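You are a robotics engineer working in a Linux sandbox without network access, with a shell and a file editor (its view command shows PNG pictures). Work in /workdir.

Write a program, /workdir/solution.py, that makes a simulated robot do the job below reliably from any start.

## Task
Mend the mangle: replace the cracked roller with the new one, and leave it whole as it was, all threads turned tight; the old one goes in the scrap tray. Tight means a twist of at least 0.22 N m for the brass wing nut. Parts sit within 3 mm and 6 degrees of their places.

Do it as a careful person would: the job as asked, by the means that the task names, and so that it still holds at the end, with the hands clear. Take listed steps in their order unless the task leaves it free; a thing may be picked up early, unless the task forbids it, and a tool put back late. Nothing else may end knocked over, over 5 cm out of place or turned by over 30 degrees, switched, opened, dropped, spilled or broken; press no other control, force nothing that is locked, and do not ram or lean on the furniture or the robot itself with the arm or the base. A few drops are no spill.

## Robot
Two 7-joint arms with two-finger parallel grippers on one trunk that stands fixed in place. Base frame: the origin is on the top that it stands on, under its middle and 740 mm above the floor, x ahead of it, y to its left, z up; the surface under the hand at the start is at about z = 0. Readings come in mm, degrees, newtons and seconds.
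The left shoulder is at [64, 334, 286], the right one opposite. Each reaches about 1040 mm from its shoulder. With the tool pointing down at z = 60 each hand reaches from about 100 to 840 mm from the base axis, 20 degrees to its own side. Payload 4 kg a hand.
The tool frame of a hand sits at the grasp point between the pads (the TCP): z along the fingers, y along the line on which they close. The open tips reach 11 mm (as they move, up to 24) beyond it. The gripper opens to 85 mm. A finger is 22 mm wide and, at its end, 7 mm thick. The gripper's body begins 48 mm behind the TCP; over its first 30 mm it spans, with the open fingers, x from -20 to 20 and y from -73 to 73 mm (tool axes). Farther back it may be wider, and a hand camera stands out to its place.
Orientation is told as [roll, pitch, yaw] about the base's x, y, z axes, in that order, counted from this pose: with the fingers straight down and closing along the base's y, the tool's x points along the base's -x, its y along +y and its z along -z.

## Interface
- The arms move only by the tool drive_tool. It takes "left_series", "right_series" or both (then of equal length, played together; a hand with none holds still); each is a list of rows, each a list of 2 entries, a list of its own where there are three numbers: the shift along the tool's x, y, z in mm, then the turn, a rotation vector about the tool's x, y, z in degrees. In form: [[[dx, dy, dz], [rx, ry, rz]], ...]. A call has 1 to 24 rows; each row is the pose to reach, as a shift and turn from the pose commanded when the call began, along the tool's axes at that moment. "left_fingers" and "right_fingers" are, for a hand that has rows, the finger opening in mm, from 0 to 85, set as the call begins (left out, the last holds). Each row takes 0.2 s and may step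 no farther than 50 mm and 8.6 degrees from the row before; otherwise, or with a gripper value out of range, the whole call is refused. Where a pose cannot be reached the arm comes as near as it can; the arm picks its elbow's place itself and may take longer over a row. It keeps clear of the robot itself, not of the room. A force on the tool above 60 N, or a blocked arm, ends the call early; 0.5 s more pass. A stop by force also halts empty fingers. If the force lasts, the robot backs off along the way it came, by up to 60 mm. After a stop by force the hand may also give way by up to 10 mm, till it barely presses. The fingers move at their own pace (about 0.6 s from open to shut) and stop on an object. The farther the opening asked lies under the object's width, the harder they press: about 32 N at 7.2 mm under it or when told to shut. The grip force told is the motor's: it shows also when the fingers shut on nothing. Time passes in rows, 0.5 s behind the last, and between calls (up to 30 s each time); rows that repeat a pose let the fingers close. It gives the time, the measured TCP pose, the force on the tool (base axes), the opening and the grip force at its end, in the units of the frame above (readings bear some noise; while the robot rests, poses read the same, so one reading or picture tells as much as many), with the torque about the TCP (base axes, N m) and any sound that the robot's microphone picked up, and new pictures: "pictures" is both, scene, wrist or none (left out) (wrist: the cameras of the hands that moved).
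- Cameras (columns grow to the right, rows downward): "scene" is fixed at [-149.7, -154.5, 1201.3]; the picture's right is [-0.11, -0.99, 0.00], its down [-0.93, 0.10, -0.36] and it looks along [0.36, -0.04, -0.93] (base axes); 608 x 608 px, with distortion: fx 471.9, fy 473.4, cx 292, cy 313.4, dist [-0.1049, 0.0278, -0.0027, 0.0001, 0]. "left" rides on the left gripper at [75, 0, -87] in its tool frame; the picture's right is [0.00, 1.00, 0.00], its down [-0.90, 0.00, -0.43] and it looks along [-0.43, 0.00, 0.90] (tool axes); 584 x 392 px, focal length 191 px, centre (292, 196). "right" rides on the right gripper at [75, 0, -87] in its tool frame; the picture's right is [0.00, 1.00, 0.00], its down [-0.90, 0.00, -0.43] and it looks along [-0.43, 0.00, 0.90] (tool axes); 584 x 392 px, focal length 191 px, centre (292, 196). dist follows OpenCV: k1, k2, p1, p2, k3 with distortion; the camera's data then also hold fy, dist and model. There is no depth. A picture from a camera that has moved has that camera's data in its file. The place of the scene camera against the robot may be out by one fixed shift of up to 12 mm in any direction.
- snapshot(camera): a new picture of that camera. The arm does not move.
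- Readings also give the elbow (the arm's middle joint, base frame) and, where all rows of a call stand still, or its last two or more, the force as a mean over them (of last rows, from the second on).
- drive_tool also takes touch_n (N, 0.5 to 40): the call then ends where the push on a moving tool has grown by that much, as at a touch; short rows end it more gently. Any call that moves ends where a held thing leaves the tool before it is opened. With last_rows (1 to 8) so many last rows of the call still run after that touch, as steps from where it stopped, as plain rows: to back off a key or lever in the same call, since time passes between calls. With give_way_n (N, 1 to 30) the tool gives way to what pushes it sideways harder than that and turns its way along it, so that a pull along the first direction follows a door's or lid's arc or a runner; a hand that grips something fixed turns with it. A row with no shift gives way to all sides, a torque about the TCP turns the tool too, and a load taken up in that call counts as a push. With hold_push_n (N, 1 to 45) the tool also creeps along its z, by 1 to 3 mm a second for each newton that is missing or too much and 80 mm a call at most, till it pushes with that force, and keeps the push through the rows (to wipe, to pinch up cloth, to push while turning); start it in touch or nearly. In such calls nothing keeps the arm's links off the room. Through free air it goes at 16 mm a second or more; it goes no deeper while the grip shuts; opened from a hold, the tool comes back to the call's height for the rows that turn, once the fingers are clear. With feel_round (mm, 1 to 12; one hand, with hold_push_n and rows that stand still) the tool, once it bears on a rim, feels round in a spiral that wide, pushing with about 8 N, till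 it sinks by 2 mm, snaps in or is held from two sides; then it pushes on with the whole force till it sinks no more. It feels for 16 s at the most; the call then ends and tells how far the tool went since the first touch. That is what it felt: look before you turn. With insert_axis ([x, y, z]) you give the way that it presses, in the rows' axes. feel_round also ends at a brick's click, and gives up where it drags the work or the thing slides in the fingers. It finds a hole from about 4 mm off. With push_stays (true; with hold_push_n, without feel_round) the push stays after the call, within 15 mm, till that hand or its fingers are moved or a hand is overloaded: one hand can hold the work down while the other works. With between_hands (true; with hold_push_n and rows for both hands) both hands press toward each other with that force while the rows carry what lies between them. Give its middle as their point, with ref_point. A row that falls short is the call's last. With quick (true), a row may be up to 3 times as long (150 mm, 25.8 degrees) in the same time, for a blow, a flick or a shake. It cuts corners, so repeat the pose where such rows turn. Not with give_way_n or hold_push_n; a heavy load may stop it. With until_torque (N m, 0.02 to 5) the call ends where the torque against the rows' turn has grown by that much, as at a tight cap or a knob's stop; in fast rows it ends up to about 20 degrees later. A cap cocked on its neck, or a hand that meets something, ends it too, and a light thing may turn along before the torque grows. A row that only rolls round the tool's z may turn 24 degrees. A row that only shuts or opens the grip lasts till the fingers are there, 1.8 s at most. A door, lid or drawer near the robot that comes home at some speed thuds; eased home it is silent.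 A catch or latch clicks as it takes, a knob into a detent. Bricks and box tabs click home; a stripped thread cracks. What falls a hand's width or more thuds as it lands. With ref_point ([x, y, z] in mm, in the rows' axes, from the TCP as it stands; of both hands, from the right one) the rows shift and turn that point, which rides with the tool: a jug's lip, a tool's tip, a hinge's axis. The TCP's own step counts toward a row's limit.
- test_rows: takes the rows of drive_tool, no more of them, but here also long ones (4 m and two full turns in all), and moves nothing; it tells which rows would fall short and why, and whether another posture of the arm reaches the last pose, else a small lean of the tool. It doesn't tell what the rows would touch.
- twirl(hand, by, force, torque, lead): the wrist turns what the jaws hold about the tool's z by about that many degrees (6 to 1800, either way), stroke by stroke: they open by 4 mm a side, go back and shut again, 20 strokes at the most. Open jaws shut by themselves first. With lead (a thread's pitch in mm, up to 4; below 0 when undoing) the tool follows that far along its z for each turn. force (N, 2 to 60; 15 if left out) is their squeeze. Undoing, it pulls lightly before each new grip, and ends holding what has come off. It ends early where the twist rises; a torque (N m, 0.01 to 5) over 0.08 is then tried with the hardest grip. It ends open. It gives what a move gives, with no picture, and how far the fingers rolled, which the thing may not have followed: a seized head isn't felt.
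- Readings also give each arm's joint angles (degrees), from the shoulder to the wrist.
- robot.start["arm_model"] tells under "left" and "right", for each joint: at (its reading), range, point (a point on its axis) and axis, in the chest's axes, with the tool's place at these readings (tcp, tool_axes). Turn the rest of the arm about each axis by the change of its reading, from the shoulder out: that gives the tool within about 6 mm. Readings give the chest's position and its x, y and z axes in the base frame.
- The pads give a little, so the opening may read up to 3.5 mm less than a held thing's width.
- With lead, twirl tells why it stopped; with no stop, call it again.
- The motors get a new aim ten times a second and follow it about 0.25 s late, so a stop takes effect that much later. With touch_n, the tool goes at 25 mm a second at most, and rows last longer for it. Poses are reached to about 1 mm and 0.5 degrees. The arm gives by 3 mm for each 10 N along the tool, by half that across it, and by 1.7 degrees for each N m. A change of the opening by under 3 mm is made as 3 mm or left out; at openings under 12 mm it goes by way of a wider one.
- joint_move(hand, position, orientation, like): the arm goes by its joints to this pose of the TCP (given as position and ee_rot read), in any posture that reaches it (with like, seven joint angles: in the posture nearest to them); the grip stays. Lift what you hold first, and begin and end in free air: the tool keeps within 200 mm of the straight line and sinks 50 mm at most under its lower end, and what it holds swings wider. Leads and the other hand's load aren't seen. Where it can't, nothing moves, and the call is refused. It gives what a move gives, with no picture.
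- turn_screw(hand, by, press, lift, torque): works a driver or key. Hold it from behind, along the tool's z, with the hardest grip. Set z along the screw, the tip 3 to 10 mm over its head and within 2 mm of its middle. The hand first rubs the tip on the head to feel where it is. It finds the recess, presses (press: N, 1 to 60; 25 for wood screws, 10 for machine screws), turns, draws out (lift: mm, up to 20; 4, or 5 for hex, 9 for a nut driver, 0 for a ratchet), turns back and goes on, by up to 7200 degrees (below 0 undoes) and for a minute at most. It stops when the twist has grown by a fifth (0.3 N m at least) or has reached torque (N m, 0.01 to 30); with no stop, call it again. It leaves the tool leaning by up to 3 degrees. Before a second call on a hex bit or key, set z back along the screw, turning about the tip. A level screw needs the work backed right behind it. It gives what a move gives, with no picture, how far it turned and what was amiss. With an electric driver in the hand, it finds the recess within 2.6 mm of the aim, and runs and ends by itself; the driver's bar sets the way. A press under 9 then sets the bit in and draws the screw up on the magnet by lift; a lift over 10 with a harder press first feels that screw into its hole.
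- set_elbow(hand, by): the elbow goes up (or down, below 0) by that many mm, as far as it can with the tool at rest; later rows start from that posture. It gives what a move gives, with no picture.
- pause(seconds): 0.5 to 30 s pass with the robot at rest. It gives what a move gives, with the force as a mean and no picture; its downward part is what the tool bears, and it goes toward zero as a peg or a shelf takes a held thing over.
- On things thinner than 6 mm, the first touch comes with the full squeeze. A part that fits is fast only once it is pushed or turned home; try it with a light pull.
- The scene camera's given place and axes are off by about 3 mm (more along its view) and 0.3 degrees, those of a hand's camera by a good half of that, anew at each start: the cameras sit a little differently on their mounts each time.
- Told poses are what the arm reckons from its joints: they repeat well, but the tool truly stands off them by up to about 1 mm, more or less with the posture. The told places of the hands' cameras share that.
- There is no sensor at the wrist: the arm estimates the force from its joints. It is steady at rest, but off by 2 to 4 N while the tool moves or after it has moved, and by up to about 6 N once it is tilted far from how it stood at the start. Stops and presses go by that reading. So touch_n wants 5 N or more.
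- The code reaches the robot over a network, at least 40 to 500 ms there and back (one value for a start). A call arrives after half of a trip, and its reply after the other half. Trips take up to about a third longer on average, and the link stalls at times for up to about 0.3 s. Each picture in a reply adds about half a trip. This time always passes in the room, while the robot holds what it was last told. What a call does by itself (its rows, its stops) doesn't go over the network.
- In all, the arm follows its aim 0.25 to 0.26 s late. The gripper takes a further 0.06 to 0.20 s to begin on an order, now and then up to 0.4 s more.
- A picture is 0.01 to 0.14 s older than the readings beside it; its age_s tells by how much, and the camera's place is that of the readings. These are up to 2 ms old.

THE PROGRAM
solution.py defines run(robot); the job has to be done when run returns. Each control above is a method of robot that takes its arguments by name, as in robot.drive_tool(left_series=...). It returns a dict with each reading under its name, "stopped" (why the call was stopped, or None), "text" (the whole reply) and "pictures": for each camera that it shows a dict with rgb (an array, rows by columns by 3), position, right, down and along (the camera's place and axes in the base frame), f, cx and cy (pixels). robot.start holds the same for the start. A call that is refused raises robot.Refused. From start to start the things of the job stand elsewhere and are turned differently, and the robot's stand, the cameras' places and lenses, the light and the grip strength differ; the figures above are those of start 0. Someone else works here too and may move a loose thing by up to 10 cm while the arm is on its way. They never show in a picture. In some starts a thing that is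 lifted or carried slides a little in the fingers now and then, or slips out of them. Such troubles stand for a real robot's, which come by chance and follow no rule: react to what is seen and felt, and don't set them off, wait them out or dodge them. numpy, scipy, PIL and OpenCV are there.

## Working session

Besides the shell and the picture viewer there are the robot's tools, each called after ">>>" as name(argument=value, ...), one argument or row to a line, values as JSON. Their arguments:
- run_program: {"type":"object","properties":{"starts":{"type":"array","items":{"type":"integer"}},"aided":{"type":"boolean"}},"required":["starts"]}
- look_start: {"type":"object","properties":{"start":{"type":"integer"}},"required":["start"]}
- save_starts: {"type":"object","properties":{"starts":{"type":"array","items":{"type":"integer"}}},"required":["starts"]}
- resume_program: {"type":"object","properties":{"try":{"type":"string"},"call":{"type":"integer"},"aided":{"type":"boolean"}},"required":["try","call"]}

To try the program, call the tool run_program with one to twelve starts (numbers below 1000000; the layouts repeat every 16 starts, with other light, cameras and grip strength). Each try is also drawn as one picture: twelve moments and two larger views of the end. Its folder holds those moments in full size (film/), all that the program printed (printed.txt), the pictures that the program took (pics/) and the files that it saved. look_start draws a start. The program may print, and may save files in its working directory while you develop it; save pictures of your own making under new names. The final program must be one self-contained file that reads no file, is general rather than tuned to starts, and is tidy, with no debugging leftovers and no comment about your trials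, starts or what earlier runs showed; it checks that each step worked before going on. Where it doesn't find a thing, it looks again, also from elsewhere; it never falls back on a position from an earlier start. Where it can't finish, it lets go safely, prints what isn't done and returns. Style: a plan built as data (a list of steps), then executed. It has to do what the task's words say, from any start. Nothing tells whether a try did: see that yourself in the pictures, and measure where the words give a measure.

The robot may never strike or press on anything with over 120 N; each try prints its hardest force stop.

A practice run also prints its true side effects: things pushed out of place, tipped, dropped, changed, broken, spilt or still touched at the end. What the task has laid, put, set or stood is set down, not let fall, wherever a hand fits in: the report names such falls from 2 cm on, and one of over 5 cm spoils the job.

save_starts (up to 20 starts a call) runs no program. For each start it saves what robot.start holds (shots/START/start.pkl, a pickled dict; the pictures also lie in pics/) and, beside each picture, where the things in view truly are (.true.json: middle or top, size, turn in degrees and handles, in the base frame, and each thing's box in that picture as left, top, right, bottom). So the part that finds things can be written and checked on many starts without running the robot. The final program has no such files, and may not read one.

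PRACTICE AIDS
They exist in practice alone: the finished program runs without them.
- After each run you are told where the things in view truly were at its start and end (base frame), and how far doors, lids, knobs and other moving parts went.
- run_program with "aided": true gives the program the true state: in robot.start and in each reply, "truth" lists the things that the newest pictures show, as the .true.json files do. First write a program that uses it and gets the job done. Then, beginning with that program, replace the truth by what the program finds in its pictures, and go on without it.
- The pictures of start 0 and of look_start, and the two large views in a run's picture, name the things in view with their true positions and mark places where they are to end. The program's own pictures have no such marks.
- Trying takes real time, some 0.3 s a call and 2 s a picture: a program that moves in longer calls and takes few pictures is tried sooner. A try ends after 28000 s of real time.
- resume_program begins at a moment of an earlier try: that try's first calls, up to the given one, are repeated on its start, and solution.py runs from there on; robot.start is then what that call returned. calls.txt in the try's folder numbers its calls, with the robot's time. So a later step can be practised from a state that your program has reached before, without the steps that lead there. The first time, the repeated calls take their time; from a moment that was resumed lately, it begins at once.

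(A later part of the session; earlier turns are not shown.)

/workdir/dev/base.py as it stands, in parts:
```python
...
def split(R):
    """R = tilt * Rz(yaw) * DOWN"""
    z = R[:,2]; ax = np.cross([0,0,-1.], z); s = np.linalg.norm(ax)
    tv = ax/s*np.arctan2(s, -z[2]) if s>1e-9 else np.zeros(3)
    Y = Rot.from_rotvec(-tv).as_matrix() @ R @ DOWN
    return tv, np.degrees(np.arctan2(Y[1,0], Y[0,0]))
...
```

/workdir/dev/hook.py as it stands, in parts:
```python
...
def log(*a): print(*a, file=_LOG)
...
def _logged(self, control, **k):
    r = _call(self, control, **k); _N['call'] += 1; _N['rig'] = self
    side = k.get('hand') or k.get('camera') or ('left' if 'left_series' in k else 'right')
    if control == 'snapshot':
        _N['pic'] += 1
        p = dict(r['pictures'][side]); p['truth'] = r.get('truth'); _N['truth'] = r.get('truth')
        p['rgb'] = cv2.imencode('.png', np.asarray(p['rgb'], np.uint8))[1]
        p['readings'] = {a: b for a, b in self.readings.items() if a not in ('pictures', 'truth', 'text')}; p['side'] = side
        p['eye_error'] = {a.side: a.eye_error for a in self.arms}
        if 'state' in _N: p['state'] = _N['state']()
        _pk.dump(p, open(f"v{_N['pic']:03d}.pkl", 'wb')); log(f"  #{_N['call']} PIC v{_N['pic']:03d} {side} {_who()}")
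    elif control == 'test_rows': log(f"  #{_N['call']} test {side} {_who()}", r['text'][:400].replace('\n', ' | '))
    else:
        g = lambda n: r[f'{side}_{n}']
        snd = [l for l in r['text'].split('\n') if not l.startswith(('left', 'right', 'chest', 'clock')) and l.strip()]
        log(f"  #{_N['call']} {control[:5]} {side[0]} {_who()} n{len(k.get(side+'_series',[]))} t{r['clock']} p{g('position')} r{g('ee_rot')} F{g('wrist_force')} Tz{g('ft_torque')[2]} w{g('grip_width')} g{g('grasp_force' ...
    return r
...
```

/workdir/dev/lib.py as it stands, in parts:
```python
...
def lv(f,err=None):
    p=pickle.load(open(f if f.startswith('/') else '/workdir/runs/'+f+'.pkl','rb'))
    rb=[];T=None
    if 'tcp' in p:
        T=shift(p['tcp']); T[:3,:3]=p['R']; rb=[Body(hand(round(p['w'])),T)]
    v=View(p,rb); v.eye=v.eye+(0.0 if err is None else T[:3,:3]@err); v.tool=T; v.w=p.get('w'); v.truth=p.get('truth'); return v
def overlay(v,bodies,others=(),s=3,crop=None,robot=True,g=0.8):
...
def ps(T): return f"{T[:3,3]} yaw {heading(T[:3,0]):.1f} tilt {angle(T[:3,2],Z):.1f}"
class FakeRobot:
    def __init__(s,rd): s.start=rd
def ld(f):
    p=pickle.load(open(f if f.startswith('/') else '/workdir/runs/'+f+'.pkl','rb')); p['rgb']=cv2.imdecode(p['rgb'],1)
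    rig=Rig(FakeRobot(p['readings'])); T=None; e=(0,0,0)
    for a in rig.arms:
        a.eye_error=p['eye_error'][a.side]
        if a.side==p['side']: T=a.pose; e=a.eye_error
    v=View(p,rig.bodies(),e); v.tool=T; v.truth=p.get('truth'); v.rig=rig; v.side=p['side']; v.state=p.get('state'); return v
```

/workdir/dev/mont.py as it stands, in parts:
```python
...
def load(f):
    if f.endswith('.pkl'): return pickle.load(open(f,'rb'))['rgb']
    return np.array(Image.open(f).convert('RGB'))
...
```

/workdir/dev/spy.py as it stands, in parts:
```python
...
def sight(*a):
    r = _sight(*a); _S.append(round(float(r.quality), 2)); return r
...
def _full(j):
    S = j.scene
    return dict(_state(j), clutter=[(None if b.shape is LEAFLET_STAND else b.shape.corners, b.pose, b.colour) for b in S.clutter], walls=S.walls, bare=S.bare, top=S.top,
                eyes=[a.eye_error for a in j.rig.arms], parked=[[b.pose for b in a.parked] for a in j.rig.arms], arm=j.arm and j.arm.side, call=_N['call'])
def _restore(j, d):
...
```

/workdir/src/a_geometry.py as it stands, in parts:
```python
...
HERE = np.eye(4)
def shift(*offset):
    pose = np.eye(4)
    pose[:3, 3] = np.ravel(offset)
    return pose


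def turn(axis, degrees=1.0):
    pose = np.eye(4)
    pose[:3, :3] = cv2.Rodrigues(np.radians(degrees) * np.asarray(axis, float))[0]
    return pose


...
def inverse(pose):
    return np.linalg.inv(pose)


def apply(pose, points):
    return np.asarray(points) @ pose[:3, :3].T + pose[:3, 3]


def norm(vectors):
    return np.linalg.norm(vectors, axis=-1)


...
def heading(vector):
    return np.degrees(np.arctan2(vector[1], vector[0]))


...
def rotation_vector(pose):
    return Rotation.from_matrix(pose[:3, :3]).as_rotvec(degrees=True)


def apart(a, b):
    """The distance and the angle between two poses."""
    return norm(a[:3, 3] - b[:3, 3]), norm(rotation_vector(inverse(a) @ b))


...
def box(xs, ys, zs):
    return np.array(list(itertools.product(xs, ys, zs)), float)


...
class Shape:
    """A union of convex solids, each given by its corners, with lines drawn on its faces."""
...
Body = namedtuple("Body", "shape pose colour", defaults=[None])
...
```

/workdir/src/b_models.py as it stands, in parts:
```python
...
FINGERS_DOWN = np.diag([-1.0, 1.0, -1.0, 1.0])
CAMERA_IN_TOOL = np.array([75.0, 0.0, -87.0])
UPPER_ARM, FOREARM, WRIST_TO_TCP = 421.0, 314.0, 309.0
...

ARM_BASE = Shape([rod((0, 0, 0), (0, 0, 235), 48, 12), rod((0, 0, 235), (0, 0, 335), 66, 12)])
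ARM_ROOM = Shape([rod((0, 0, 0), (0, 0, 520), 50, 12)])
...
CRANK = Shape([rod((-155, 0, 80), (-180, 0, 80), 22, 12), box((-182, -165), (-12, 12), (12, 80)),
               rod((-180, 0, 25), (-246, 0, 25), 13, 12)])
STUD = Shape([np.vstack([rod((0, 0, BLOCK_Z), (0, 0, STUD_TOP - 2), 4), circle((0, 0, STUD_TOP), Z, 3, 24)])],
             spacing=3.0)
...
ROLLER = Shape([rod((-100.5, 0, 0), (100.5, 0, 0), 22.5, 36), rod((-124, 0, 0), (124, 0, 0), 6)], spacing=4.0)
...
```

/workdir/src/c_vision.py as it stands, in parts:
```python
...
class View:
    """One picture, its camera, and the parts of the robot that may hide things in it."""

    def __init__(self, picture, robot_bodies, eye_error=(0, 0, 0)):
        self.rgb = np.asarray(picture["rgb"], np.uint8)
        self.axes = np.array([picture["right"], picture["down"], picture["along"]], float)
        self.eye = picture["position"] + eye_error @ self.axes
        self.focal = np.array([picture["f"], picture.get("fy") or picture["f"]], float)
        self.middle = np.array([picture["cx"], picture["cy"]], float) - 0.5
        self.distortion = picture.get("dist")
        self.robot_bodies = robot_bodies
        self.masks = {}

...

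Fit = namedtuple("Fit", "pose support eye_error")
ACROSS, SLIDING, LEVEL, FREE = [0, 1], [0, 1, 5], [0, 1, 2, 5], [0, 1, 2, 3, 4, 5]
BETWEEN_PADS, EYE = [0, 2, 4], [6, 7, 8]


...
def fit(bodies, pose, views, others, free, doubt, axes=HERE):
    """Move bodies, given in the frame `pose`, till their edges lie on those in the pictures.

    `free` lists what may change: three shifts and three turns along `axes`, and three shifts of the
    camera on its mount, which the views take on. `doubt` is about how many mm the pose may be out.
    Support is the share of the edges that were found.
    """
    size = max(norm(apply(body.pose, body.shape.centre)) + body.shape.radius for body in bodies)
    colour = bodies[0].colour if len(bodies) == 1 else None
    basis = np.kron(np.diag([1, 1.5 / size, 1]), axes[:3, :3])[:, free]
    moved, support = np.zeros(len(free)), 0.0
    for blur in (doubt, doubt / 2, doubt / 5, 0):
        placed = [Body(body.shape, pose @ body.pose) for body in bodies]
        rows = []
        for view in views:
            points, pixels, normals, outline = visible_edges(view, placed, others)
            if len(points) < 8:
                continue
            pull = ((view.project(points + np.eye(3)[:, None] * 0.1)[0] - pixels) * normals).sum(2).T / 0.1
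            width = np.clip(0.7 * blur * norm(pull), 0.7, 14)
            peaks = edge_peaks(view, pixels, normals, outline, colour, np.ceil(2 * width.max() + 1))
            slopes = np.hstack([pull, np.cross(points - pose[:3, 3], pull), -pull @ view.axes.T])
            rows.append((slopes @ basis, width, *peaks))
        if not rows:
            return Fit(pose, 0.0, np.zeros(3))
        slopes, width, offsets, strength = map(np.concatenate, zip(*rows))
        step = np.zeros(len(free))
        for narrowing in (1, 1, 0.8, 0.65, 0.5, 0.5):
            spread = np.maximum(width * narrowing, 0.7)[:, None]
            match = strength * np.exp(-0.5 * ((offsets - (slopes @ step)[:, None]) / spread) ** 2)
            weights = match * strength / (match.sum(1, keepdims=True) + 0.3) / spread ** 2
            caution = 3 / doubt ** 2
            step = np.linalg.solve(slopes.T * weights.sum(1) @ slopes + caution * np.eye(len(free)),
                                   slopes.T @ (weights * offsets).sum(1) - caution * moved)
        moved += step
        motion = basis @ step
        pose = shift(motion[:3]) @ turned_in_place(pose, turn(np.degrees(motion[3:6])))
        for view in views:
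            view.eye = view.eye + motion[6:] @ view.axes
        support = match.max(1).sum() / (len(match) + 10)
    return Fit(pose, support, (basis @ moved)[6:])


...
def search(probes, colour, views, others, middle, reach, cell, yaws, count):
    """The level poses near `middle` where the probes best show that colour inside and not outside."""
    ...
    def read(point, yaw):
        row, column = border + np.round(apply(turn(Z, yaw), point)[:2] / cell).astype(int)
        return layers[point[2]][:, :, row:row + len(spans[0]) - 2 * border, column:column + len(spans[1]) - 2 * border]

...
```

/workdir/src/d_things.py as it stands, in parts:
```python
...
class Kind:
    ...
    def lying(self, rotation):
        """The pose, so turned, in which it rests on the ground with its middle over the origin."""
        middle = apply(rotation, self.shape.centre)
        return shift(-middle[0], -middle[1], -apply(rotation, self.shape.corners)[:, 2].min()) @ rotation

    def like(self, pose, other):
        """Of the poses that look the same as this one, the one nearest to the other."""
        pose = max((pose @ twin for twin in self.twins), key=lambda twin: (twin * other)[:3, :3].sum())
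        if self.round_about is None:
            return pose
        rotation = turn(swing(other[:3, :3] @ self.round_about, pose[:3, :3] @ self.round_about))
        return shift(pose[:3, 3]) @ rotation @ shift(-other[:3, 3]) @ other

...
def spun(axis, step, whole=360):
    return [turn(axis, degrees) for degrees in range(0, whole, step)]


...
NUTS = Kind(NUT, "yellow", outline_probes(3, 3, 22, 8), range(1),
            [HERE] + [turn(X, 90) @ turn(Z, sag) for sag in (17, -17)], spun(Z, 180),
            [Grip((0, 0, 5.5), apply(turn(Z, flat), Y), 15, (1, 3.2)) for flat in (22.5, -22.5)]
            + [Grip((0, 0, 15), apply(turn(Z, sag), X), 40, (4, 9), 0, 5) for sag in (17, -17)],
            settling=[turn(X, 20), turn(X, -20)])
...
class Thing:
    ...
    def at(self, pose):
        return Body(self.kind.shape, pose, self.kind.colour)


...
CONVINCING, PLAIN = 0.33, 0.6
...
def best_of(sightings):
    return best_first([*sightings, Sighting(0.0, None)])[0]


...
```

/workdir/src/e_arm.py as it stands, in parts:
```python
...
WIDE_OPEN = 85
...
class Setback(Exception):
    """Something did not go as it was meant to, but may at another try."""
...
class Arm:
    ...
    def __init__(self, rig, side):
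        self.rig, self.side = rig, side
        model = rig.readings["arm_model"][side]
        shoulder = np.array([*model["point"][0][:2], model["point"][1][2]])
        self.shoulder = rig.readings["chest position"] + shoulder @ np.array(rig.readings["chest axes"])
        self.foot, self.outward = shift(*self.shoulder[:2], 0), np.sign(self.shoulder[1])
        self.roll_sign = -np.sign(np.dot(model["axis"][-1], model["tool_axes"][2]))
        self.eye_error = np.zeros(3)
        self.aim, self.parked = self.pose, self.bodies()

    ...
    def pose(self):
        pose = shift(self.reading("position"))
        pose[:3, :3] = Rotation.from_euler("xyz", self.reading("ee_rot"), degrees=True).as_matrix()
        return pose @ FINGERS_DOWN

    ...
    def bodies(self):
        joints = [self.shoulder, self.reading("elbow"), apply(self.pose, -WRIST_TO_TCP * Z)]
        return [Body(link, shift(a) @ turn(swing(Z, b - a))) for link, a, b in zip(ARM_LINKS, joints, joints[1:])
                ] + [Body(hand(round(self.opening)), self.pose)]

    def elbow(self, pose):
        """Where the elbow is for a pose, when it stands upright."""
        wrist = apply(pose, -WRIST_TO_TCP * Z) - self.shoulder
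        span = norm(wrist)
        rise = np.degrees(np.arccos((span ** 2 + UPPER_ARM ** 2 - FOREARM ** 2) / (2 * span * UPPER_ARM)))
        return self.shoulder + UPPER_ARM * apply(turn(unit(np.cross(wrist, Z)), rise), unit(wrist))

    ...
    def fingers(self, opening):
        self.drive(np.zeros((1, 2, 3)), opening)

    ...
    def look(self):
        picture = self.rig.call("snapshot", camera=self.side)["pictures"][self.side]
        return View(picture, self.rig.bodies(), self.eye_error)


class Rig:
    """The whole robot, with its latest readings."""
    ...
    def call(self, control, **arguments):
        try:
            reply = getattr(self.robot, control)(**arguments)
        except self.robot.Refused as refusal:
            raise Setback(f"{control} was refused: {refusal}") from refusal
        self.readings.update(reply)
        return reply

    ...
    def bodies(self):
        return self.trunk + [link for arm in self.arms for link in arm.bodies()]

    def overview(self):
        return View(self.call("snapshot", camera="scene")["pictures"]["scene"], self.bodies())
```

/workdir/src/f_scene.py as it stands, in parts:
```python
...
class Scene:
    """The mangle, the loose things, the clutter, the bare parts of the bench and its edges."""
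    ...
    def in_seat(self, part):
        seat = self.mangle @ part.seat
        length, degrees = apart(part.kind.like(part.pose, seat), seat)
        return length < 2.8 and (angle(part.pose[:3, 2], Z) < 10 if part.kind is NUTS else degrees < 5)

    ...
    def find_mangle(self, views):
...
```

```bash
cd /workdir; cp -r src /tmp/src_v1; python - <<'E'
import re
def sub(f,a,b):
    s=open(f).read(); assert s.count(a)==1,(f,a,s.count(a)); open(f,'w').write(s.replace(a,b))
sub('src/b_models.py','CAMERA_IN_TOOL = np.array([75.0, 0.0, -87.0])','CAMERA_IN_TOOL = np.array([75.0, 0.0, -87.4])')
sub('src/b_models.py','''ARM_BASE =''','''OPEN_PADS = Shape([side * np.vstack([box([10.9], (43.7, 49.1), (-26, 11)), box([-10.9], (42.6, 49.1), (-26, 11))])
                   for side in ([1, 1, 1], [1, -1, 1])], spacing=1.5)
ARM_BASE =''')
f='src/c_vision.py'
sub(f,'''    def __init__(self, picture, robot_bodies, eye_error=(0, 0, 0)):
        self.rgb = np.asarray(picture["rgb"], np.uint8)
        self.axes = np.array([picture["right"], picture["down"], picture["along"]], float)
        self.eye = picture["position"] + eye_error @ self.axes
''','''    def __init__(self, picture, robot_bodies, eye):
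        self.rgb = np.asarray(picture["rgb"], np.uint8)
        self.axes = np.array([picture["right"], picture["down"], picture["along"]], float)
        self.eye = np.asarray(eye, float)
''')
sub(f,'''Fit = namedtuple("Fit", "pose support eye_error")
ACROSS, SLIDING, LEVEL, FREE = [0, 1], [0, 1, 5], [0, 1, 2, 5], [0, 1, 2, 3, 4, 5]
BETWEEN_PADS, EYE = [0, 2, 4], [6, 7, 8]
''','''Fit = namedtuple("Fit", "pose support")
ACROSS, UNTURNED, SLIDING, LEVEL, FREE = [0, 1], [0, 1, 2], [0, 1, 5], [0, 1, 2, 5], [0, 1, 2, 3, 4, 5]
BETWEEN_PADS = [0, 2, 4]
''')
sub(f,'''    `free` lists what may change: three shifts and three turns along `axes`, and three shifts of the
    camera on its mount, which the views take on. `doubt` is about how many mm the pose may be out.
    Support is the share of the edges that were found.
''','''    `free` lists which of the three shifts and three turns along `axes` may change, and `doubt` is
    about how many mm the pose may be out. Support is the share of the edges that were found.
''')
sub(f,'np.diag([1, 1.5 / size, 1])','np.diag([1, 1.5 / size])')
sub(f,', -pull @ view.axes.T])','])')
sub(f,'Fit(pose, 0.0, np.zeros(3))','Fit(pose, 0.0)')
sub(f,'''turn(np.degrees(motion[3:6])))
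        for view in views:
            view.eye = view.eye + motion[6:] @ view.axes
''','''turn(np.degrees(motion[3:])))
''')
sub(f,'Fit(pose, support, (basis @ moved)[6:])','Fit(pose, support)')
f='src/e_arm.py'
sub(f,'self.eye_error = np.zeros(3)','self.eye = CAMERA_IN_TOOL')
sub(f,'''        picture = self.rig.call("snapshot", camera=self.side)["pictures"][self.side]
        return View(picture, self.rig.bodies(), self.eye_error)
''','''        return View(self.rig.picture(self.side), self.rig.bodies(), apply(self.pose, self.eye))

    def find_eye(self):
        """Learn how the camera sits on its mount from where it sees the open pads."""
        self.fingers(WIDE_OPEN)
        view = View(self.rig.picture(self.side), [], apply(self.pose, self.eye))
        pads = fit([Body(OPEN_PADS, HERE)], self.pose, [view], [], UNTURNED, 8)
        pads = fit([Body(OPEN_PADS, HERE)], pads.pose, [view], [], UNTURNED, 3)
        if pads.support < CONVINCING:
            raise Setback(f"the {self.side} camera does not show the fingers")
        self.eye = apply(inverse(pads.pose), view.eye)
''')
sub(f,'''    def overview(self):
        return View(self.call("snapshot", camera="scene")["pictures"]["scene"], self.bodies())
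''','''    def picture(self, camera):
        return self.call("snapshot", camera=camera)["pictures"][camera]

    def overview(self):
        picture = self.picture("scene")
        return View(picture, self.bodies(), picture["position"])
''')
s=open('dev/lib.py').read()
s=s[:s.index('def ld(f)')]+'''_EYES={}
def _raw(f):
    p=pickle.load(open(f if f.startswith('/') else '/workdir/runs/'+f+'.pkl','rb')); p['rgb']=cv2.imdecode(p['rgb'],1); return p
def eyes(run):
    if run not in _EYES:
        _EYES[run]={}
        for i in (1,2):
            p=_raw(f'{run}/v00{i}'); rig=Rig(FakeRobot(p['readings'])); rig.picture=lambda c:p
            a=[a for a in rig.arms if a.side==p['side']][0]; a.fingers=lambda o:0; a.find_eye(); _EYES[run][a.side]=a.eye
    return _EYES[run]
def ld(f):
    p=_raw(f); rig=Rig(FakeRobot(p['readings'])); T=None; e=p['position']
    for a in rig.arms:
        a.eye=(p.get('eyes') or eyes(f.rsplit('/',1)[0]))[a.side]
        if a.side==p['side']: T=a.pose; e=apply(T,a.eye)
    v=View(p,rig.bodies(),e); v.tool=T; v.truth=p.get('truth'); v.rig=rig; v.side=p['side']; v.state=p.get('state'); return v
def scene_of(v):
    S=Scene(v.rig.trunk); S.mangle=v.state['mangle']
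    for n,p in v.state['poses'].items(): S.things[n].pose=p
    return S
def true_of(v,thing):
    key={'cracked roller':'cracked','scrap tray':'scrap','roller rest':'rest'}.get(thing.name,thing.name.split(',')[0])
    c=apply(thing.pose,thing.kind.shape.centre); L=[t for t in v.truth or [] if key in t['name'] and 'goal' not in t['name']]
    if not L: return ''
    t=min(L,key=lambda t:norm(t.get('centre',t.get('top'))-c))
    return f"err {c-t.get('centre',t.get('top'))} yaw {t.get('yaw')} tilt {t.get('tilt')}"
'''
s=s.replace("v=View(p,rb);","v=View(p,rb,p['position']);")
open('dev/lib.py','w').write(s)
sub('dev/hook.py',"p['eye_error'] = {a.side: a.eye_error for a in self.arms}","p['eyes'] = {a.side: a.eye for a in self.arms}")
s=open('dev/spy.py').read().replace('eye_error','eye'); open('dev/spy.py','w').write(s)
E
cat > dev/t_id.py <<'E'
exec(open('/workdir/dev/lib.py').read())
import re
np.set_printoptions(precision=1)
run=sys.argv[1]; pics=[]
for l in open(f'/workdir/runs/{run}/log.txt'):
    if m:=re.search(r'PIC (v\d+)',l): pics.append(m[1])
    if m:=re.match(r'ID (.*) (True|False) q',l):
        V=[ld(f'{run}/{p}') for p in pics[-2:]]; S=scene_of(V[1]); t=S.things[m[1]]
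        if V[1].state['hold']: continue
        was=t.seat is not None and S.in_seat(t)
        S.mangle=shift(245,-250,0)@turn(Z,round(heading(S.mangle[:,0])))
        k=t.kind; others=S.bodies(t)
        g=S.mangle@t.seat if t.seat is not None and t.pose[2,3]>100 else shift(*t.pose[:2,3],k.lying(HERE)[2,3]+(t.pose[2,3]-k.lying(HERE)[2,3])*(k.shape is ROLLER))@turn(Z,heading(t.pose[:,0]))
        b=best_of(sight(k,g@s,V,others,SLIDING,4) for s in (spun(Z,30,180) if k is NUTS else [HERE]))
        t.pose=b.pose; out=f"{pics[-1]} {t.name[:14]:14} q{b.quality:.2f} y{heading(b.pose[:,0]):.0f} {true_of(V[1],t)}"
        for free in (LEVEL,FREE):
            f=sight(k,sight(k,b.pose,V,others,free,7).pose,V,others,free,3)
            out+=f" | {f.quality-b.quality:+.2f} dz{(f.pose-b.pose)[2,3]:.1f} a{apart(b.pose,k.like(f.pose,b.pose))[1]:.0f}"
        if t.pose[2,3]>100:
            ft=fit([b for b in S.frame if b.shape is not CRANK],S.mangle,V,[x.at(x.pose) for x in S.things.values() if x.pose is not None],SLIDING,3)
            out+=f" M{(ft.pose-S.mangle)[:2,3]} {heading(ft.pose[:,0])-heading(S.mangle[:,0]):.2f} s{ft.support:.2f}"
        print(out)
E
python dev/t_id.py 012_start4
```

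```text
v017 new roller     q0.62 y19 err [-0.6 -1.9 -0.5] yaw 19.0 tilt 2 | +0.01 dz-0.7 a0 | +0.01 dz-0.7 a0
v019 wing nut, plai q0.47 y90 err [-0.3 -0.9  0.5] yaw -90.0 tilt 0 | +0.02 dz0.4 a0 | +0.01 dz0.4 a1 M[-1.4 -1.2] -0.12 s0.68
v022 wing nut, plai q0.48 y-31 err [-1.3 -0.3 -0.5] yaw 150.0 tilt 0 | +0.02 dz1.9 a0 | +0.03 dz2.0 a1
v024 wing nut, cran q0.48 y-90 err [-1.   0.5  0.5] yaw -90.0 tilt 0 | +0.00 dz-0.7 a0 | +0.01 dz-0.6 a3 M[-0.6  0.9] -0.05 s0.68
v027 wing nut, cran q0.56 y-119 err [-0.2  0.8 -0.5] yaw -118.0 tilt 0 | -0.00 dz0.1 a0 | -0.01 dz0.1 a2
v029 pressure bar   q0.60 y90 err [-1.3  0.6  0. ] yaw -90.0 tilt 0 | +0.02 dz-0.6 a0 | +0.03 dz-0.5 a0 M[-1.4  0.7] -0.12 s0.70
v032 pressure bar   q0.62 y0 err [0.8 0.6 0. ] yaw -180.0 tilt 0 | -0.00 dz0.1 a0 | +0.12 dz0.2 a6
v034 spring, plain  q0.64 y86 err [-0.9 -0.1  0. ] yaw -90.0 tilt 0 | -0.01 dz0.3 a0 | +0.01 dz0.3 a0 M[-0.6 -0.1] 0.11 s0.65
v037 spring, plain  q0.49 y81 err [0.1 0.7 0. ] yaw -159.0 tilt 0 | -0.02 dz0.5 a0 | -0.01 dz0.5 a0
v039 spring, crank  q0.50 y-96 err [-0.4  0.9  0. ] yaw -90.0 tilt 0 | +0.06 dz0.2 a0 | +0.04 dz0.4 a1 M[0.1 1. ] -0.21 s0.69
v042 spring, crank  q0.57 y-119 err [0.7 0.7 0. ] yaw -120.0 tilt 0 | -0.00 dz0.0 a0 | -0.00 dz-0.0 a0
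v044 block, plain e q0.71 y90 err [ 0.3 -0.9  0. ] yaw 90.0 tilt 0 | +0.01 dz-0.3 a0 | +0.02 dz-0.4 a0 M[-0.2 -0.3] -0.23 s0.71
v047 block, plain e q0.46 y180 err [ 0.7  0.3 -0. ] yaw -180.0 tilt 0 | +0.02 dz-0.8 a0 | +0.03 dz-0.7 a1
v049 block, crank e q0.62 y-90 err [-0.5  1.5  0. ] yaw -90.0 tilt 0 | +0.01 dz-0.1 a0 | +0.02 dz-0.5 a2 M[-0.1  0.9] -0.15 s0.72
v052 block, crank e q0.52 y-90 err [0.1 1.1 0. ] yaw -90.0 tilt 0 | +0.01 dz-0.5 a0 | +0.05 dz-0.8 a8
v054 scrap tray     q0.59 y-0 err [-0.2  0.9  0. ] yaw -90.0 tilt 0 | -0.00 dz0.2 a0 | +0.00 dz-0.5 a1
v056 cracked roller q0.66 y90 err [-1.2  0.6 -0.5] yaw -90.0 tilt 0 | +0.02 dz-1.2 a0 | +0.03 dz-1.3 a0 M[-1.2  0.5] -0.04 s0.65
v059 cracked roller q0.62 y-0 err [0.5 0.3 0.5] yaw -180.0 tilt 6 | -0.01 dz-1.6 a0 | -0.00 dz-1.8 a1
v061 new roller     q0.55 y19 err [-0.7 -0.1 -0.5] yaw 19.0 tilt 2 | +0.00 dz-0.6 a0 | +0.02 dz-0.7 a1
v064 new roller     q0.59 y90 err [-1.5  0.4 -0.5] yaw 90.0 tilt 9 | +0.02 dz-0.9 a0 | +0.03 dz-0.9 a0 M[-1.2  0.4] -0.03 s0.67
v066 block, crank e q0.60 y-90 err [-0.6  0.2 -0. ] yaw -90.0 tilt 0 | -0.00 dz0.2 a0 | +0.04 dz0.6 a3
v069 block, crank e q0.60 y-90 err [-0.2  1.2  0. ] yaw -90.0 tilt 0 | +0.01 dz-0.3 a0 | +0.03 dz-0.4 a2 M[0.4 0.7] -0.13 s0.67
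v071 block, plain e q0.48 y-180 err [0.8 0.2 0. ] yaw -180.0 tilt 0 | -0.00 dz-0.7 a0 | -0.00 dz-0.5 a1
v074 block, plain e q0.50 y90 err [ 0.3 -0.2  0. ] yaw 91.0 tilt 0 | +0.09 dz-1.1 a0 | +0.09 dz-1.0 a0 M[-0.5  0.6] -0.43 s0.62
v076 spring, crank  q0.59 y-115 err [0.5 1.  0. ] yaw -120.0 tilt 0 | -0.00 dz0.8 a0 | +0.01 dz0.7 a1
v079 spring, crank  q0.54 y-99 err [-0.3  0.7  0. ] yaw -90.0 tilt 0 | +0.02 dz-0.7 a0 | +0.02 dz-0.5 a1 M[0.3 1. ] -0.13 s0.63
v081 spring, plain  q0.48 y97 err [0.1 0.8 0. ] yaw -159.0 tilt 0 | -0.01 dz-0.5 a0 | +0.01 dz-0.5 a0
v084 spring, plain  q0.55 y86 err [-0.6  0.5  0. ] yaw -99.0 tilt 0 | +0.04 dz0.2 a0 | +0.03 dz0.2 a1 M[-0.2  0.1] 0.22 s0.70
v086 pressure bar   q0.68 y0 err [0.5 0.6 0. ] yaw -180.0 tilt 0 | +0.01 dz-0.4 a0 | +0.06 dz-0.5 a5
v089 pressure bar   q0.71 y90 err [-0.7  0.6  0. ] yaw -90.0 tilt 0 | +0.01 dz-0.6 a0 | +0.03 dz-0.6 a0 M[-1.2  0.7] -0.07 s0.74
v091 wing nut, cran q0.63 y62 err [-1.4  0.5 -0.5] yaw -118.0 tilt 0 | -0.00 dz-0.1 a0 | +0.00 dz-0.1 a2
v094 wing nut, cran q0.53 y24 err [-0.7  0.4  0.5] yaw 24.0 tilt 0 | +0.00 dz0.2 a0 | +0.00 dz0.2 a1 M[-0.8  0.9] 0.01 s0.68
v096 wing nut, plai q0.49 y149 err [-0.8 -0.  -0.5] yaw 150.0 tilt 0 | +0.03 dz1.9 a0 | +0.02 dz2.0 a1
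v099 wing nut, plai q0.43 y73 err [-0.7 -0.5  0.5] yaw -107.0 tilt 0 | +0.01 dz0.8 a0 | +0.01 dz0.8 a1 M[-1.1 -0.2] -0.10 s0.70
```

```bash
cd /workdir; cat > dev/t_hold.py <<'E'
exec(open('/workdir/dev/lib.py').read())
import re
np.set_printoptions(precision=1)
run=sys.argv[1]; pics=[]; ims=[]
for l in open(f'/workdir/runs/{run}/log.txt'):
    if m:=re.search(r'PIC (v\d+)',l): pics.append(m[1])
    if l.startswith('HOLD'):
        v=ld(f'{run}/{pics[-1]}'); S=scene_of(v); side,name,inside,w,o=v.state['hold']; t=S.things[name]; k=t.kind; tool=v.tool; others=S.bodies(t)
        out=f'{pics[-1]} {name[:10]:10} in{inside[:3,3]}'
        for free,d in ((SLIDING,k.shape.radius/50),(SLIDING,2),(LEVEL,2),(BETWEEN_PADS,4)):
            s=sight(k,tool@inside,[v],others,free,d,tool); e=inverse(tool)@s.pose
            out+=f' | q{s.quality:.2f} {(e-inside)[:3,3]}'+(f'{rotation_vector(e@inverse(inside))[1]:.0f}' if free is BETWEEN_PADS else '')
            if free is LEVEL:
                t.pose=s.pose; tr=true_of(v,t)
                if k.small: ims.append(overlay(v,[t.at(s.pose)],others,s=4,crop=45))
        print(out,tr[:22])
ims+=[ims[0]*0]*(-len(ims)%4)
cv2.imwrite('/tmp/a.png',np.vstack([np.hstack(ims[i:i+4]) for i in range(0,len(ims),4)])[...,::-1])
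E
python dev/t_hold.py 012_start4
```

```text
v020 wing nut,  in[-0.   0.  26.4] | q0.57 [-0.9  0.   0. ] | q0.58 [-1.2 -0.  -0. ] | q0.59 [-0.6 -0.  -0.9] | q0.58 [-0.1  0.  -1.4]0 err [-0.7  0.8  0.7] y
v025 wing nut,  in[ 0.   0.  26.4] | q0.35 [-1.5  0.4  0. ] | q0.63 [-2.7  0.1 -0. ] | q0.63 [-2.2  0.1 -0.7] | q0.59 [-2.8  0.   0. ]-0 err [-0.   0.5  0.8] y
v030 pressure b in[-45.    0.   18.4] | q0.68 [-0.1 -0.3  0. ] | q0.69 [-0.3 -0.3  0. ] | q0.71 [ 0.2 -0.3  0.6] | q0.68 [ 0.1 -0.   0.3]-0 err [ 0.4  0.5 -0.7] y
v035 spring, pl in[ 0.  -0.  18.8] | q0.38 [-0.9  0.   0. ] | q0.48 [-1.5  0.   0. ] | q0.49 [-1.7 -0.   0.3] | q0.49 [-2.1  0.   0.9]0 err [0.1 0.8 0.7] yaw 
v040 spring, cr in[ 0.   0.  18.8] | q0.42 [-0.8  0.  -0. ] | q0.48 [-1.4  0.1  0. ] | q0.48 [-1.2  0.2 -0.2] | q0.48 [-1.6  0.   0.4]0 err [-0.5  1.4 -0.2] y
v045 block, pla in[-7.  0. 36.] | q0.26 [-0.3  0.  -0. ] | q0.26 [-0.3  0.  -0. ] | q0.28 [-0.7  0.   0.9] | q0.29 [-1.3  0.   1. ]-1 err [-0.5  0.1  0. ] y
v050 block, cra in[ 9.  -0.  34.6] | q0.67 [-1.5  0.1  0. ] | q0.68 [-1.7  0.1  0. ] | q0.70 [-1.9  0.   0.4] | q0.70 [-2.1 -0.   0.6]-0 err [-0.4  1.1 -0.9] y
v057 cracked ro in[-8.   0.  11.5] | q0.59 [ 0.1 -0.1  0. ] | q0.59 [ 0.1 -0.1  0. ] | q0.69 [-0.1 -0.1 -1.1] | q0.55 [-0.1  0.  -1. ]0 err [-2.1  0.6  0.7] y
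v062 new roller in[-8.  -0.  11.5] | q0.43 [-1.1 -0.3  0. ] | q0.43 [-1.1 -0.3  0. ] | q0.57 [-1.3 -0.3 -1.5] | q0.45 [-1.4 -0.  -2.1]-1 err [-0.4 -1.8  0.3] y
v067 block, cra in[ 9.5  0.  34.2] | q0.53 [-1.6  0.  -0. ] | q0.55 [-1.9  0.  -0. ] | q0.55 [-1.9  0.   0.1] | q0.66 [-3.1  0.   1.5]-3 err [-0.7  0.6  1.2] y
v072 block, pla in[-7.  0. 36.] | q0.59 [-0.   0.1  0. ] | q0.59 [-0.   0.2 -0. ] | q0.61 [-0.4  0.2  0.6] | q0.59 [-0.3 -0.   0.7]0 err [0.3 0.7 0. ] yaw 
v077 spring, cr in[ 0.   0.  18.8] | q0.17 [0.  0.2 0. ] | q0.52 [-2.9  0.1  0. ] | q0.52 [-2.7  0.1 -0.2] | q0.44 [-0.4  0.  -3.2]-6 err [-0.5  1.   0. ] y
v082 spring, pl in[ 0.   0.  18.8] | q0.29 [-0.7  0.   0. ] | q0.43 [-1.6  0.1  0. ] | q0.44 [-1.9  0.   0.4] | q0.36 [0.1 0.  1.9]-14 err [-1.6  0.6 -0.3] y
v087 pressure b in[-45.    0.   18.4] | q0.43 [ 0.3 -1.  -0. ] | q0.43 [ 0.4 -1.   0. ] | q0.68 [ 0.7 -1.   3.3] | q0.35 [ 0.5  0.  -1.9]-1 err [-1.2 -0.2 -1.3] y
v092 wing nut,  in[ 0.   0.  26.4] | q0.47 [-0.6 -0.4  0. ] | q0.51 [-0.9 -0.5  0. ] | q0.50 [-0.7 -0.5 -0.3] | q0.40 [-0.9  0.   0.2]-1 err [-0.7  1.2  2.7] y
v097 wing nut,  in[ 0.   0.  26.4] | q0.47 [ 0.4 -0.4 -0. ] | q0.47 [ 0.5 -0.5  0. ] | q0.48 [ 0.1 -0.5  0.7] | q0.43 [ 0.5 -0.   1. ]2 err [-0.1 -0.7  1.5] y
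```

View /tmp/a.png

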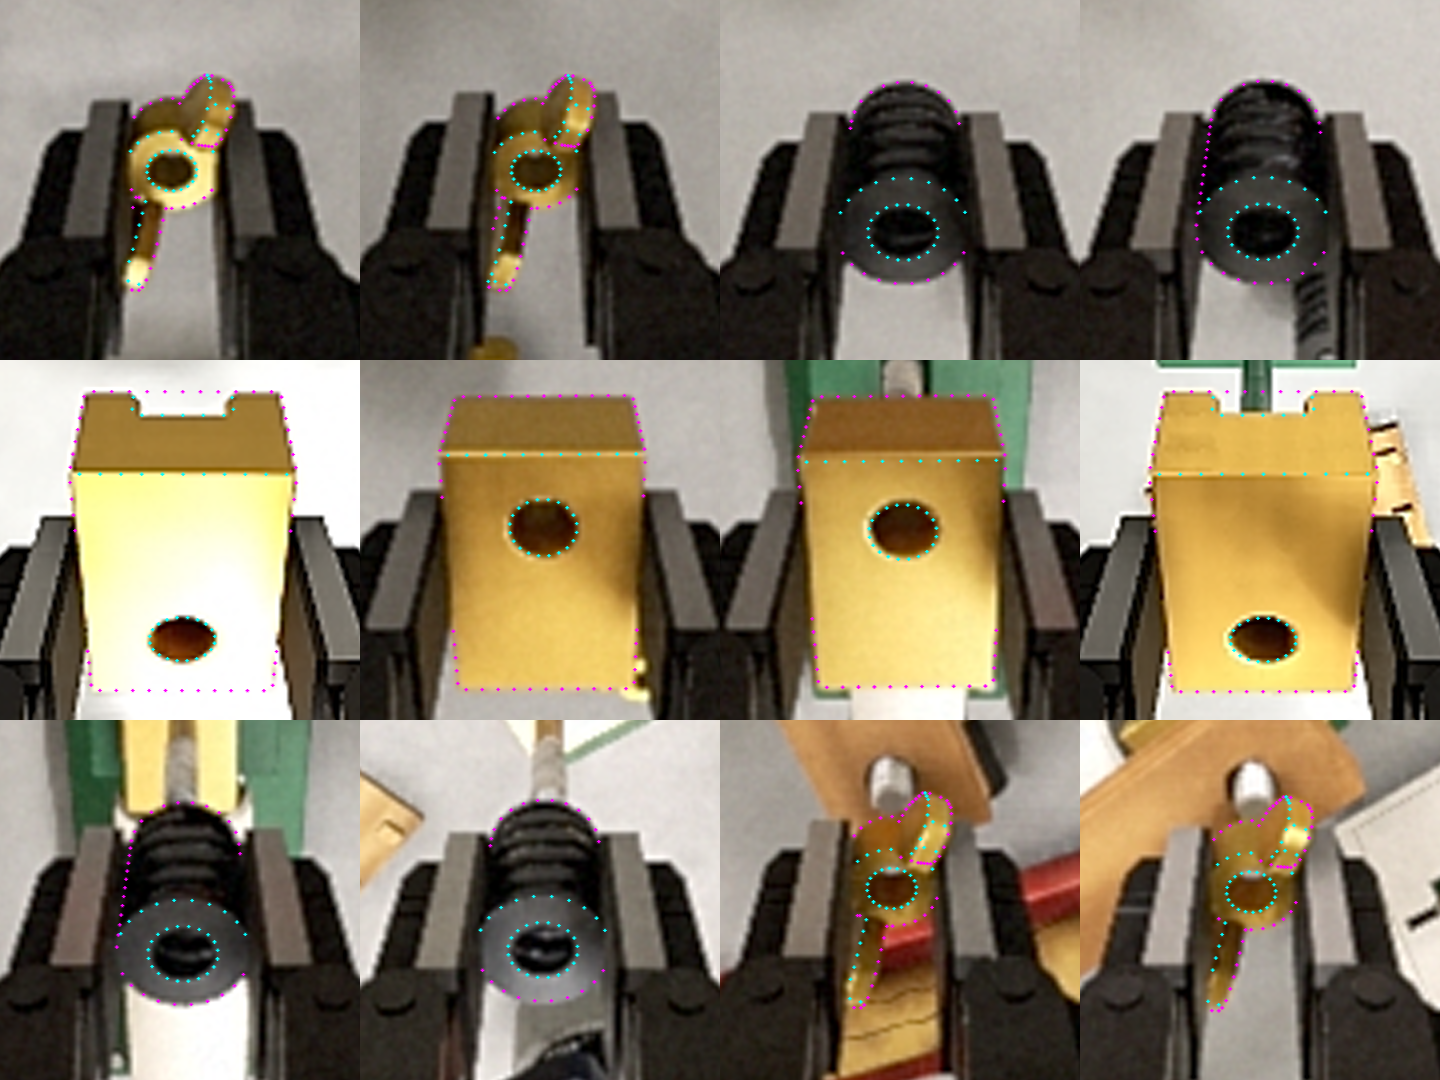

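```bash
cd /workdir; cat > /tmp/a.py <<'E'
exec(open('/workdir/dev/lib.py').read())
np.set_printoptions(precision=1)
for i in (62,67,72,77,82,87,92,97):
    v=ld(f'012_start4/v{i:03d}'); S=scene_of(v); side,name,inside,w,o=v.state['hold']; t=S.things[name]; k=t.kind
    t.pose=sight(k,v.tool@inside,[v],S.bodies(t),LEVEL,3,v.tool).pose
    M=shift(245,-250,0)@turn(Z,90); oth=[x.at(x.pose) for x in S.things.values()]
    fixed=[b for b in S.frame if b.shape is not CRANK]
    a=fit(fixed,M,[v],oth,ACROSS,2)
    b=fit([x for x in fixed if x.shape is STUD],M,[v],oth+[x._replace(pose=M@x.pose) for x in fixed if x.shape is not STUD],ACROSS,2)
    c=fit(fixed,M,[v],oth,UNTURNED,2)
    print(i,side,name[:8],(a.pose-M)[:2,3],round(a.support,2),(b.pose-M)[:2,3],round(b.support,2),(c.pose-M)[:3,3],round(c.support,2))
V=[ld(f'012_start4/v{i:03d}') for i in range(1,16)]
for nm,W in (('survey',V[:9]),('measure',V[11:15])):
    S=Scene(V[0].rig.trunk); S.find_mangle(V[:9]); print(ps(S.mangle))
    f=fit([b for b in S.frame if b.shape is not CRANK],S.mangle,W,[x.at(x.pose) for x in S.things.values() if x.pose is not None],SLIDING,4); print(nm,ps(f.pose))
for s in (0,1,2,3,5,7,8,9,11,14,15):
    V=[ld(f'011_start{s}/v{i:03d}') for i in range(1,10)]
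    S=Scene(V[0].rig.trunk); S.find_mangle(V); print(s,ps(S.mangle))
E
python /tmp/a.py
```

```text
62 right new roll [-1.1 -1.4] 0.57 [0. 0.] 0.0 [-1.1 -1.1 -0.8] 0.58
67 right block, c [-0.2  0.7] 0.68 [-0.6 -0. ] 0.66 [-0.2  0.8 -0.4] 0.68
72 left block, p [0.5 0.6] 0.77 [0.5 0.3] 0.66 [ 0.5  0.8 -1. ] 0.79
77 right spring,  [0.2 0.9] 0.66 [-0.  -0.2] 0.49 [ 0.2  1.  -0.9] 0.67
82 right spring,  [-0.9  0.4] 0.6 [-0.8  0.2] 0.52 [-1.1  0.5 -1.7] 0.64
87 right pressure [-2.1 -1. ] 0.75 [0. 0.] 0.0 [-2.1 -0.9 -0.8] 0.76
92 right wing nut [-1.7 -0.2] 0.65 [-1.1 -0.3] 0.58 [-1.8 -0.8 -1.4] 0.68
97 right wing nut [-0.5 -1. ] 0.67 [-0.3 -0.4] 0.58 [-0.4 -1.1 -0.3] 0.67
[ 244.3 -249.5    0. ] yaw 90.1 tilt 0.0
survey [ 243.9 -249.5    0. ] yaw 90.0 tilt 0.0
[ 244.3 -249.5    0. ] yaw 90.1 tilt 0.0
measure [ 244.4 -250.5    0. ] yaw 90.0 tilt 0.0
0 [ 245.7 -249.1    0. ] yaw 90.1 tilt 0.0
1 [ 193.9 -199.2    0. ] yaw 90.0 tilt 0.0
2 [245.8 149.6   0. ] yaw 89.9 tilt 0.0
3 [ 245.4 -300.5    0. ] yaw 89.8 tilt 0.0
5 [ 193.9 -300.8    0. ] yaw 89.9 tilt 0.0
7 [ 194.9 -200.7    0. ] yaw 90.1 tilt 0.0
8 [ 196.  -250.3    0. ] yaw 90.0 tilt 0.0
9 [ 194.4 -198.7    0. ] yaw 89.9 tilt 0.0
11 [245.4 150.3   0. ] yaw 90.0 tilt 0.0
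14 [ 243.8 -249.3    0. ] yaw 90.1 tilt 0.0
15 [ 245.  -199.5    0. ] yaw 90.1 tilt 0.0
```

```bash
cd /workdir; cat > /tmp/a.py <<'E'
exec(open('/workdir/dev/lib.py').read())
np.set_printoptions(precision=1)
R=[]
for s in (0,1,2,3,4,5,7,8,9,11,14,15):
    V=[ld(f'011_start{s}/v{i:03d}') for i in range(1,10)]; P=[_raw(f'011_start{s}/v{i:03d}') for i in range(1,10)]
    S=Scene(V[0].rig.trunk); S.find_mangle(V); M=shift(np.round(S.mangle[:3,3]/5)*5)@turn(Z,90)
    whole=S.frame+[t.at(t.seat) for t in S.things.values() if t.pose is not None]
    for side in ('left','right'):
        W=[v for v in V if v.side==side]; off=np.array([p['position']-apply(v.tool,CAMERA_IN_TOOL) for v,p in zip(V,P) if v.side==side])
        f=fit(whole,M,W,[],LEVEL,4); e=(f.pose-M)[:3,3]; R.append([*off.mean(0),*e]); print(s,side,'off',off.mean(0),off.std(0),'err',e)
R=np.array(R); print(R.std(0),(R[:,:3]+R[:,3:]).std(0),[round(np.corrcoef(R[:,i],R[:,i+3])[0,1],2) for i in range(3)],R.mean(0))
E
python /tmp/a.py
```

```text
0 left off [ 1.9 -0.8  0.2] [0.3 0.3 0.5] err [ 0.7 -0.1 -1.8]
0 right off [ 0.   0.5 -0. ] [0.2 0.2 0.2] err [ 0.3  0.9 -0. ]
1 left off [ 0.2 -1.3 -0.1] [0.2 0.1 0. ] err [-1.   0.8  0.3]
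1 right off [ 0.5  0.3 -0.2] [0.3 0.1 0.2] err [-0.6  1.   0.8]
2 left off [-0.5 -1.7  0. ] [0.3 0.3 0.3] err [ 1.1 -0.9 -0. ]
2 right off [0.9 0.1 0.1] [0.1 0.1 0.2] err [ 0.4  0.  -0. ]
3 left off [ 0.5 -1.6 -0.2] [0.3 0.2 0.5] err [ 2.3 -0.1  0.3]
3 right off [ 0.4  0.5 -0. ] [0.3 0.2 0.1] err [-0.7 -0.2 -1. ]
4 left off [-1.   0.3  0. ] [0.3 0.3 0.1] err [-1.8 -0.3 -1.5]
4 right off [ 0.3 -0.7 -0. ] [0.4 0.1 0.1] err [-1.2  0.9 -0.3]
5 left off [ 1.5  0.  -0.1] [0.1 0.1 0.1] err [-1.2 -0.4  1.6]
5 right off [-0.1  0.3 -0. ] [0.3 0.1 0.4] err [-0.5  0.   1.1]
7 left off [-1.4 -0.1  0. ] [0.2 0.1 0.3] err [ 0.2 -0.6 -2.4]
7 right off [ 0.3 -0.6  0.1] [0.2 0.  0.1] err [-0.6 -1.1  0.6]
8 left off [ 1.7 -1.  -0.1] [0.3 0.2 0.2] err [ 0.5 -0.3 -1.9]
8 right off [0.1 0.6 0.1] [0.1 0.1 0.2] err [ 0.7 -1.7 -1.2]
9 left off [1.4 1.5 0.1] [0.3 0.5 0.3] err [-0.9  0.4 -2.4]
9 right off [-0.5  0.2  0.1] [0.4 0.2 0.2] err [-1.6  1.1 -1. ]
11 left off [ 0.4 -1.5 -0.2] [0.2 0.2 0.2] err [ 0.4  0.2 -0.1]
11 right off [ 0.5  0.4 -0.1] [0.2 0.1 0.1] err [ 0.2  0.8 -1.2]
14 left off [ 1.7  1.5 -0.2] [0.3 0.1 0.1] err [-2.7  0.4 -0.2]
14 right off [-0.7 -0.   0.1] [0.4 0.1 0.1] err [-0.6  0.9  0.8]
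15 left off [-0.6  1.8 -0.2] [0.2 0.3 0.1] err [ 0.1  0.6 -0.5]
15 right off [-0.3 -0.5  0.2] [0.2 0.1 0.2] err [-0.2 -0.   0.4]
[0.9 0.9 0.1 1.  0.7 1.1] [1.3 1.3 1.1] [np.float64(-0.04), np.float64(0.2), np.float64(-0.18)] [ 0.3 -0.1 -0.  -0.3  0.1 -0.4]
```

```bash
cd /workdir; cat > dev/elb.py <<'E'
exec(open('/workdir/dev/lib.py').read())
import re
for run in sys.argv[1:]:
    rig=ld(f'{run}/v001').rig; st=0; D={}
    for l in open(f'/workdir/runs/{run}/log.txt'):
        if l.startswith('STEP'): st=int(l.split()[1])
        if m:=re.search(r'drive (.) .* p(\[.*?\]) r(\[.*?\]) .* ez(\d+)',l):
            a=rig.arms[m[1]=='r']; rig.readings[a.side+'_position']=eval(m[2]); rig.readings[a.side+'_ee_rot']=eval(m[3])
            D.setdefault(st,[]).append((int(m[4]),a.elbow(a.pose)[2]-int(m[4])))
    print(run,' '.join(f"{s}:{min(x for x,_ in d)}/{max(x for _,x in d):.0f}/{d[-1][1]:.0f}" for s,d in D.items()))
E
python dev/elb.py 012_start4; python - <<'E'
import pickle
d=pickle.load(open('/workdir/runs/012_start4/step3.pkl','rb')); print(d['walls'])
E
```

```text
012_start4 0:637/56/56 1:662/29/29 2:631/20/20 3:572/104/42 4:413/221/210 5:484/201/8 6:550/68/60 7:584/45/25 8:615/48/15 9:609/50/7 10:694/3/2 11:629/67/43 12:513/192/1 13:605/14/5 14:610/62/3 15:583/51/15 16:592/29/-0 17:553/37/1 18:518/183/66 19:518/188/38 20:628/64/64
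[[ 1.75245550e-03  9.99998464e-01 -4.49512912e+02]
 [-1.75245550e-03 -9.99998464e-01 -9.50487088e+02]
 [ 9.99998464e-01 -1.75245550e-03 -5.95586980e+02]]
```

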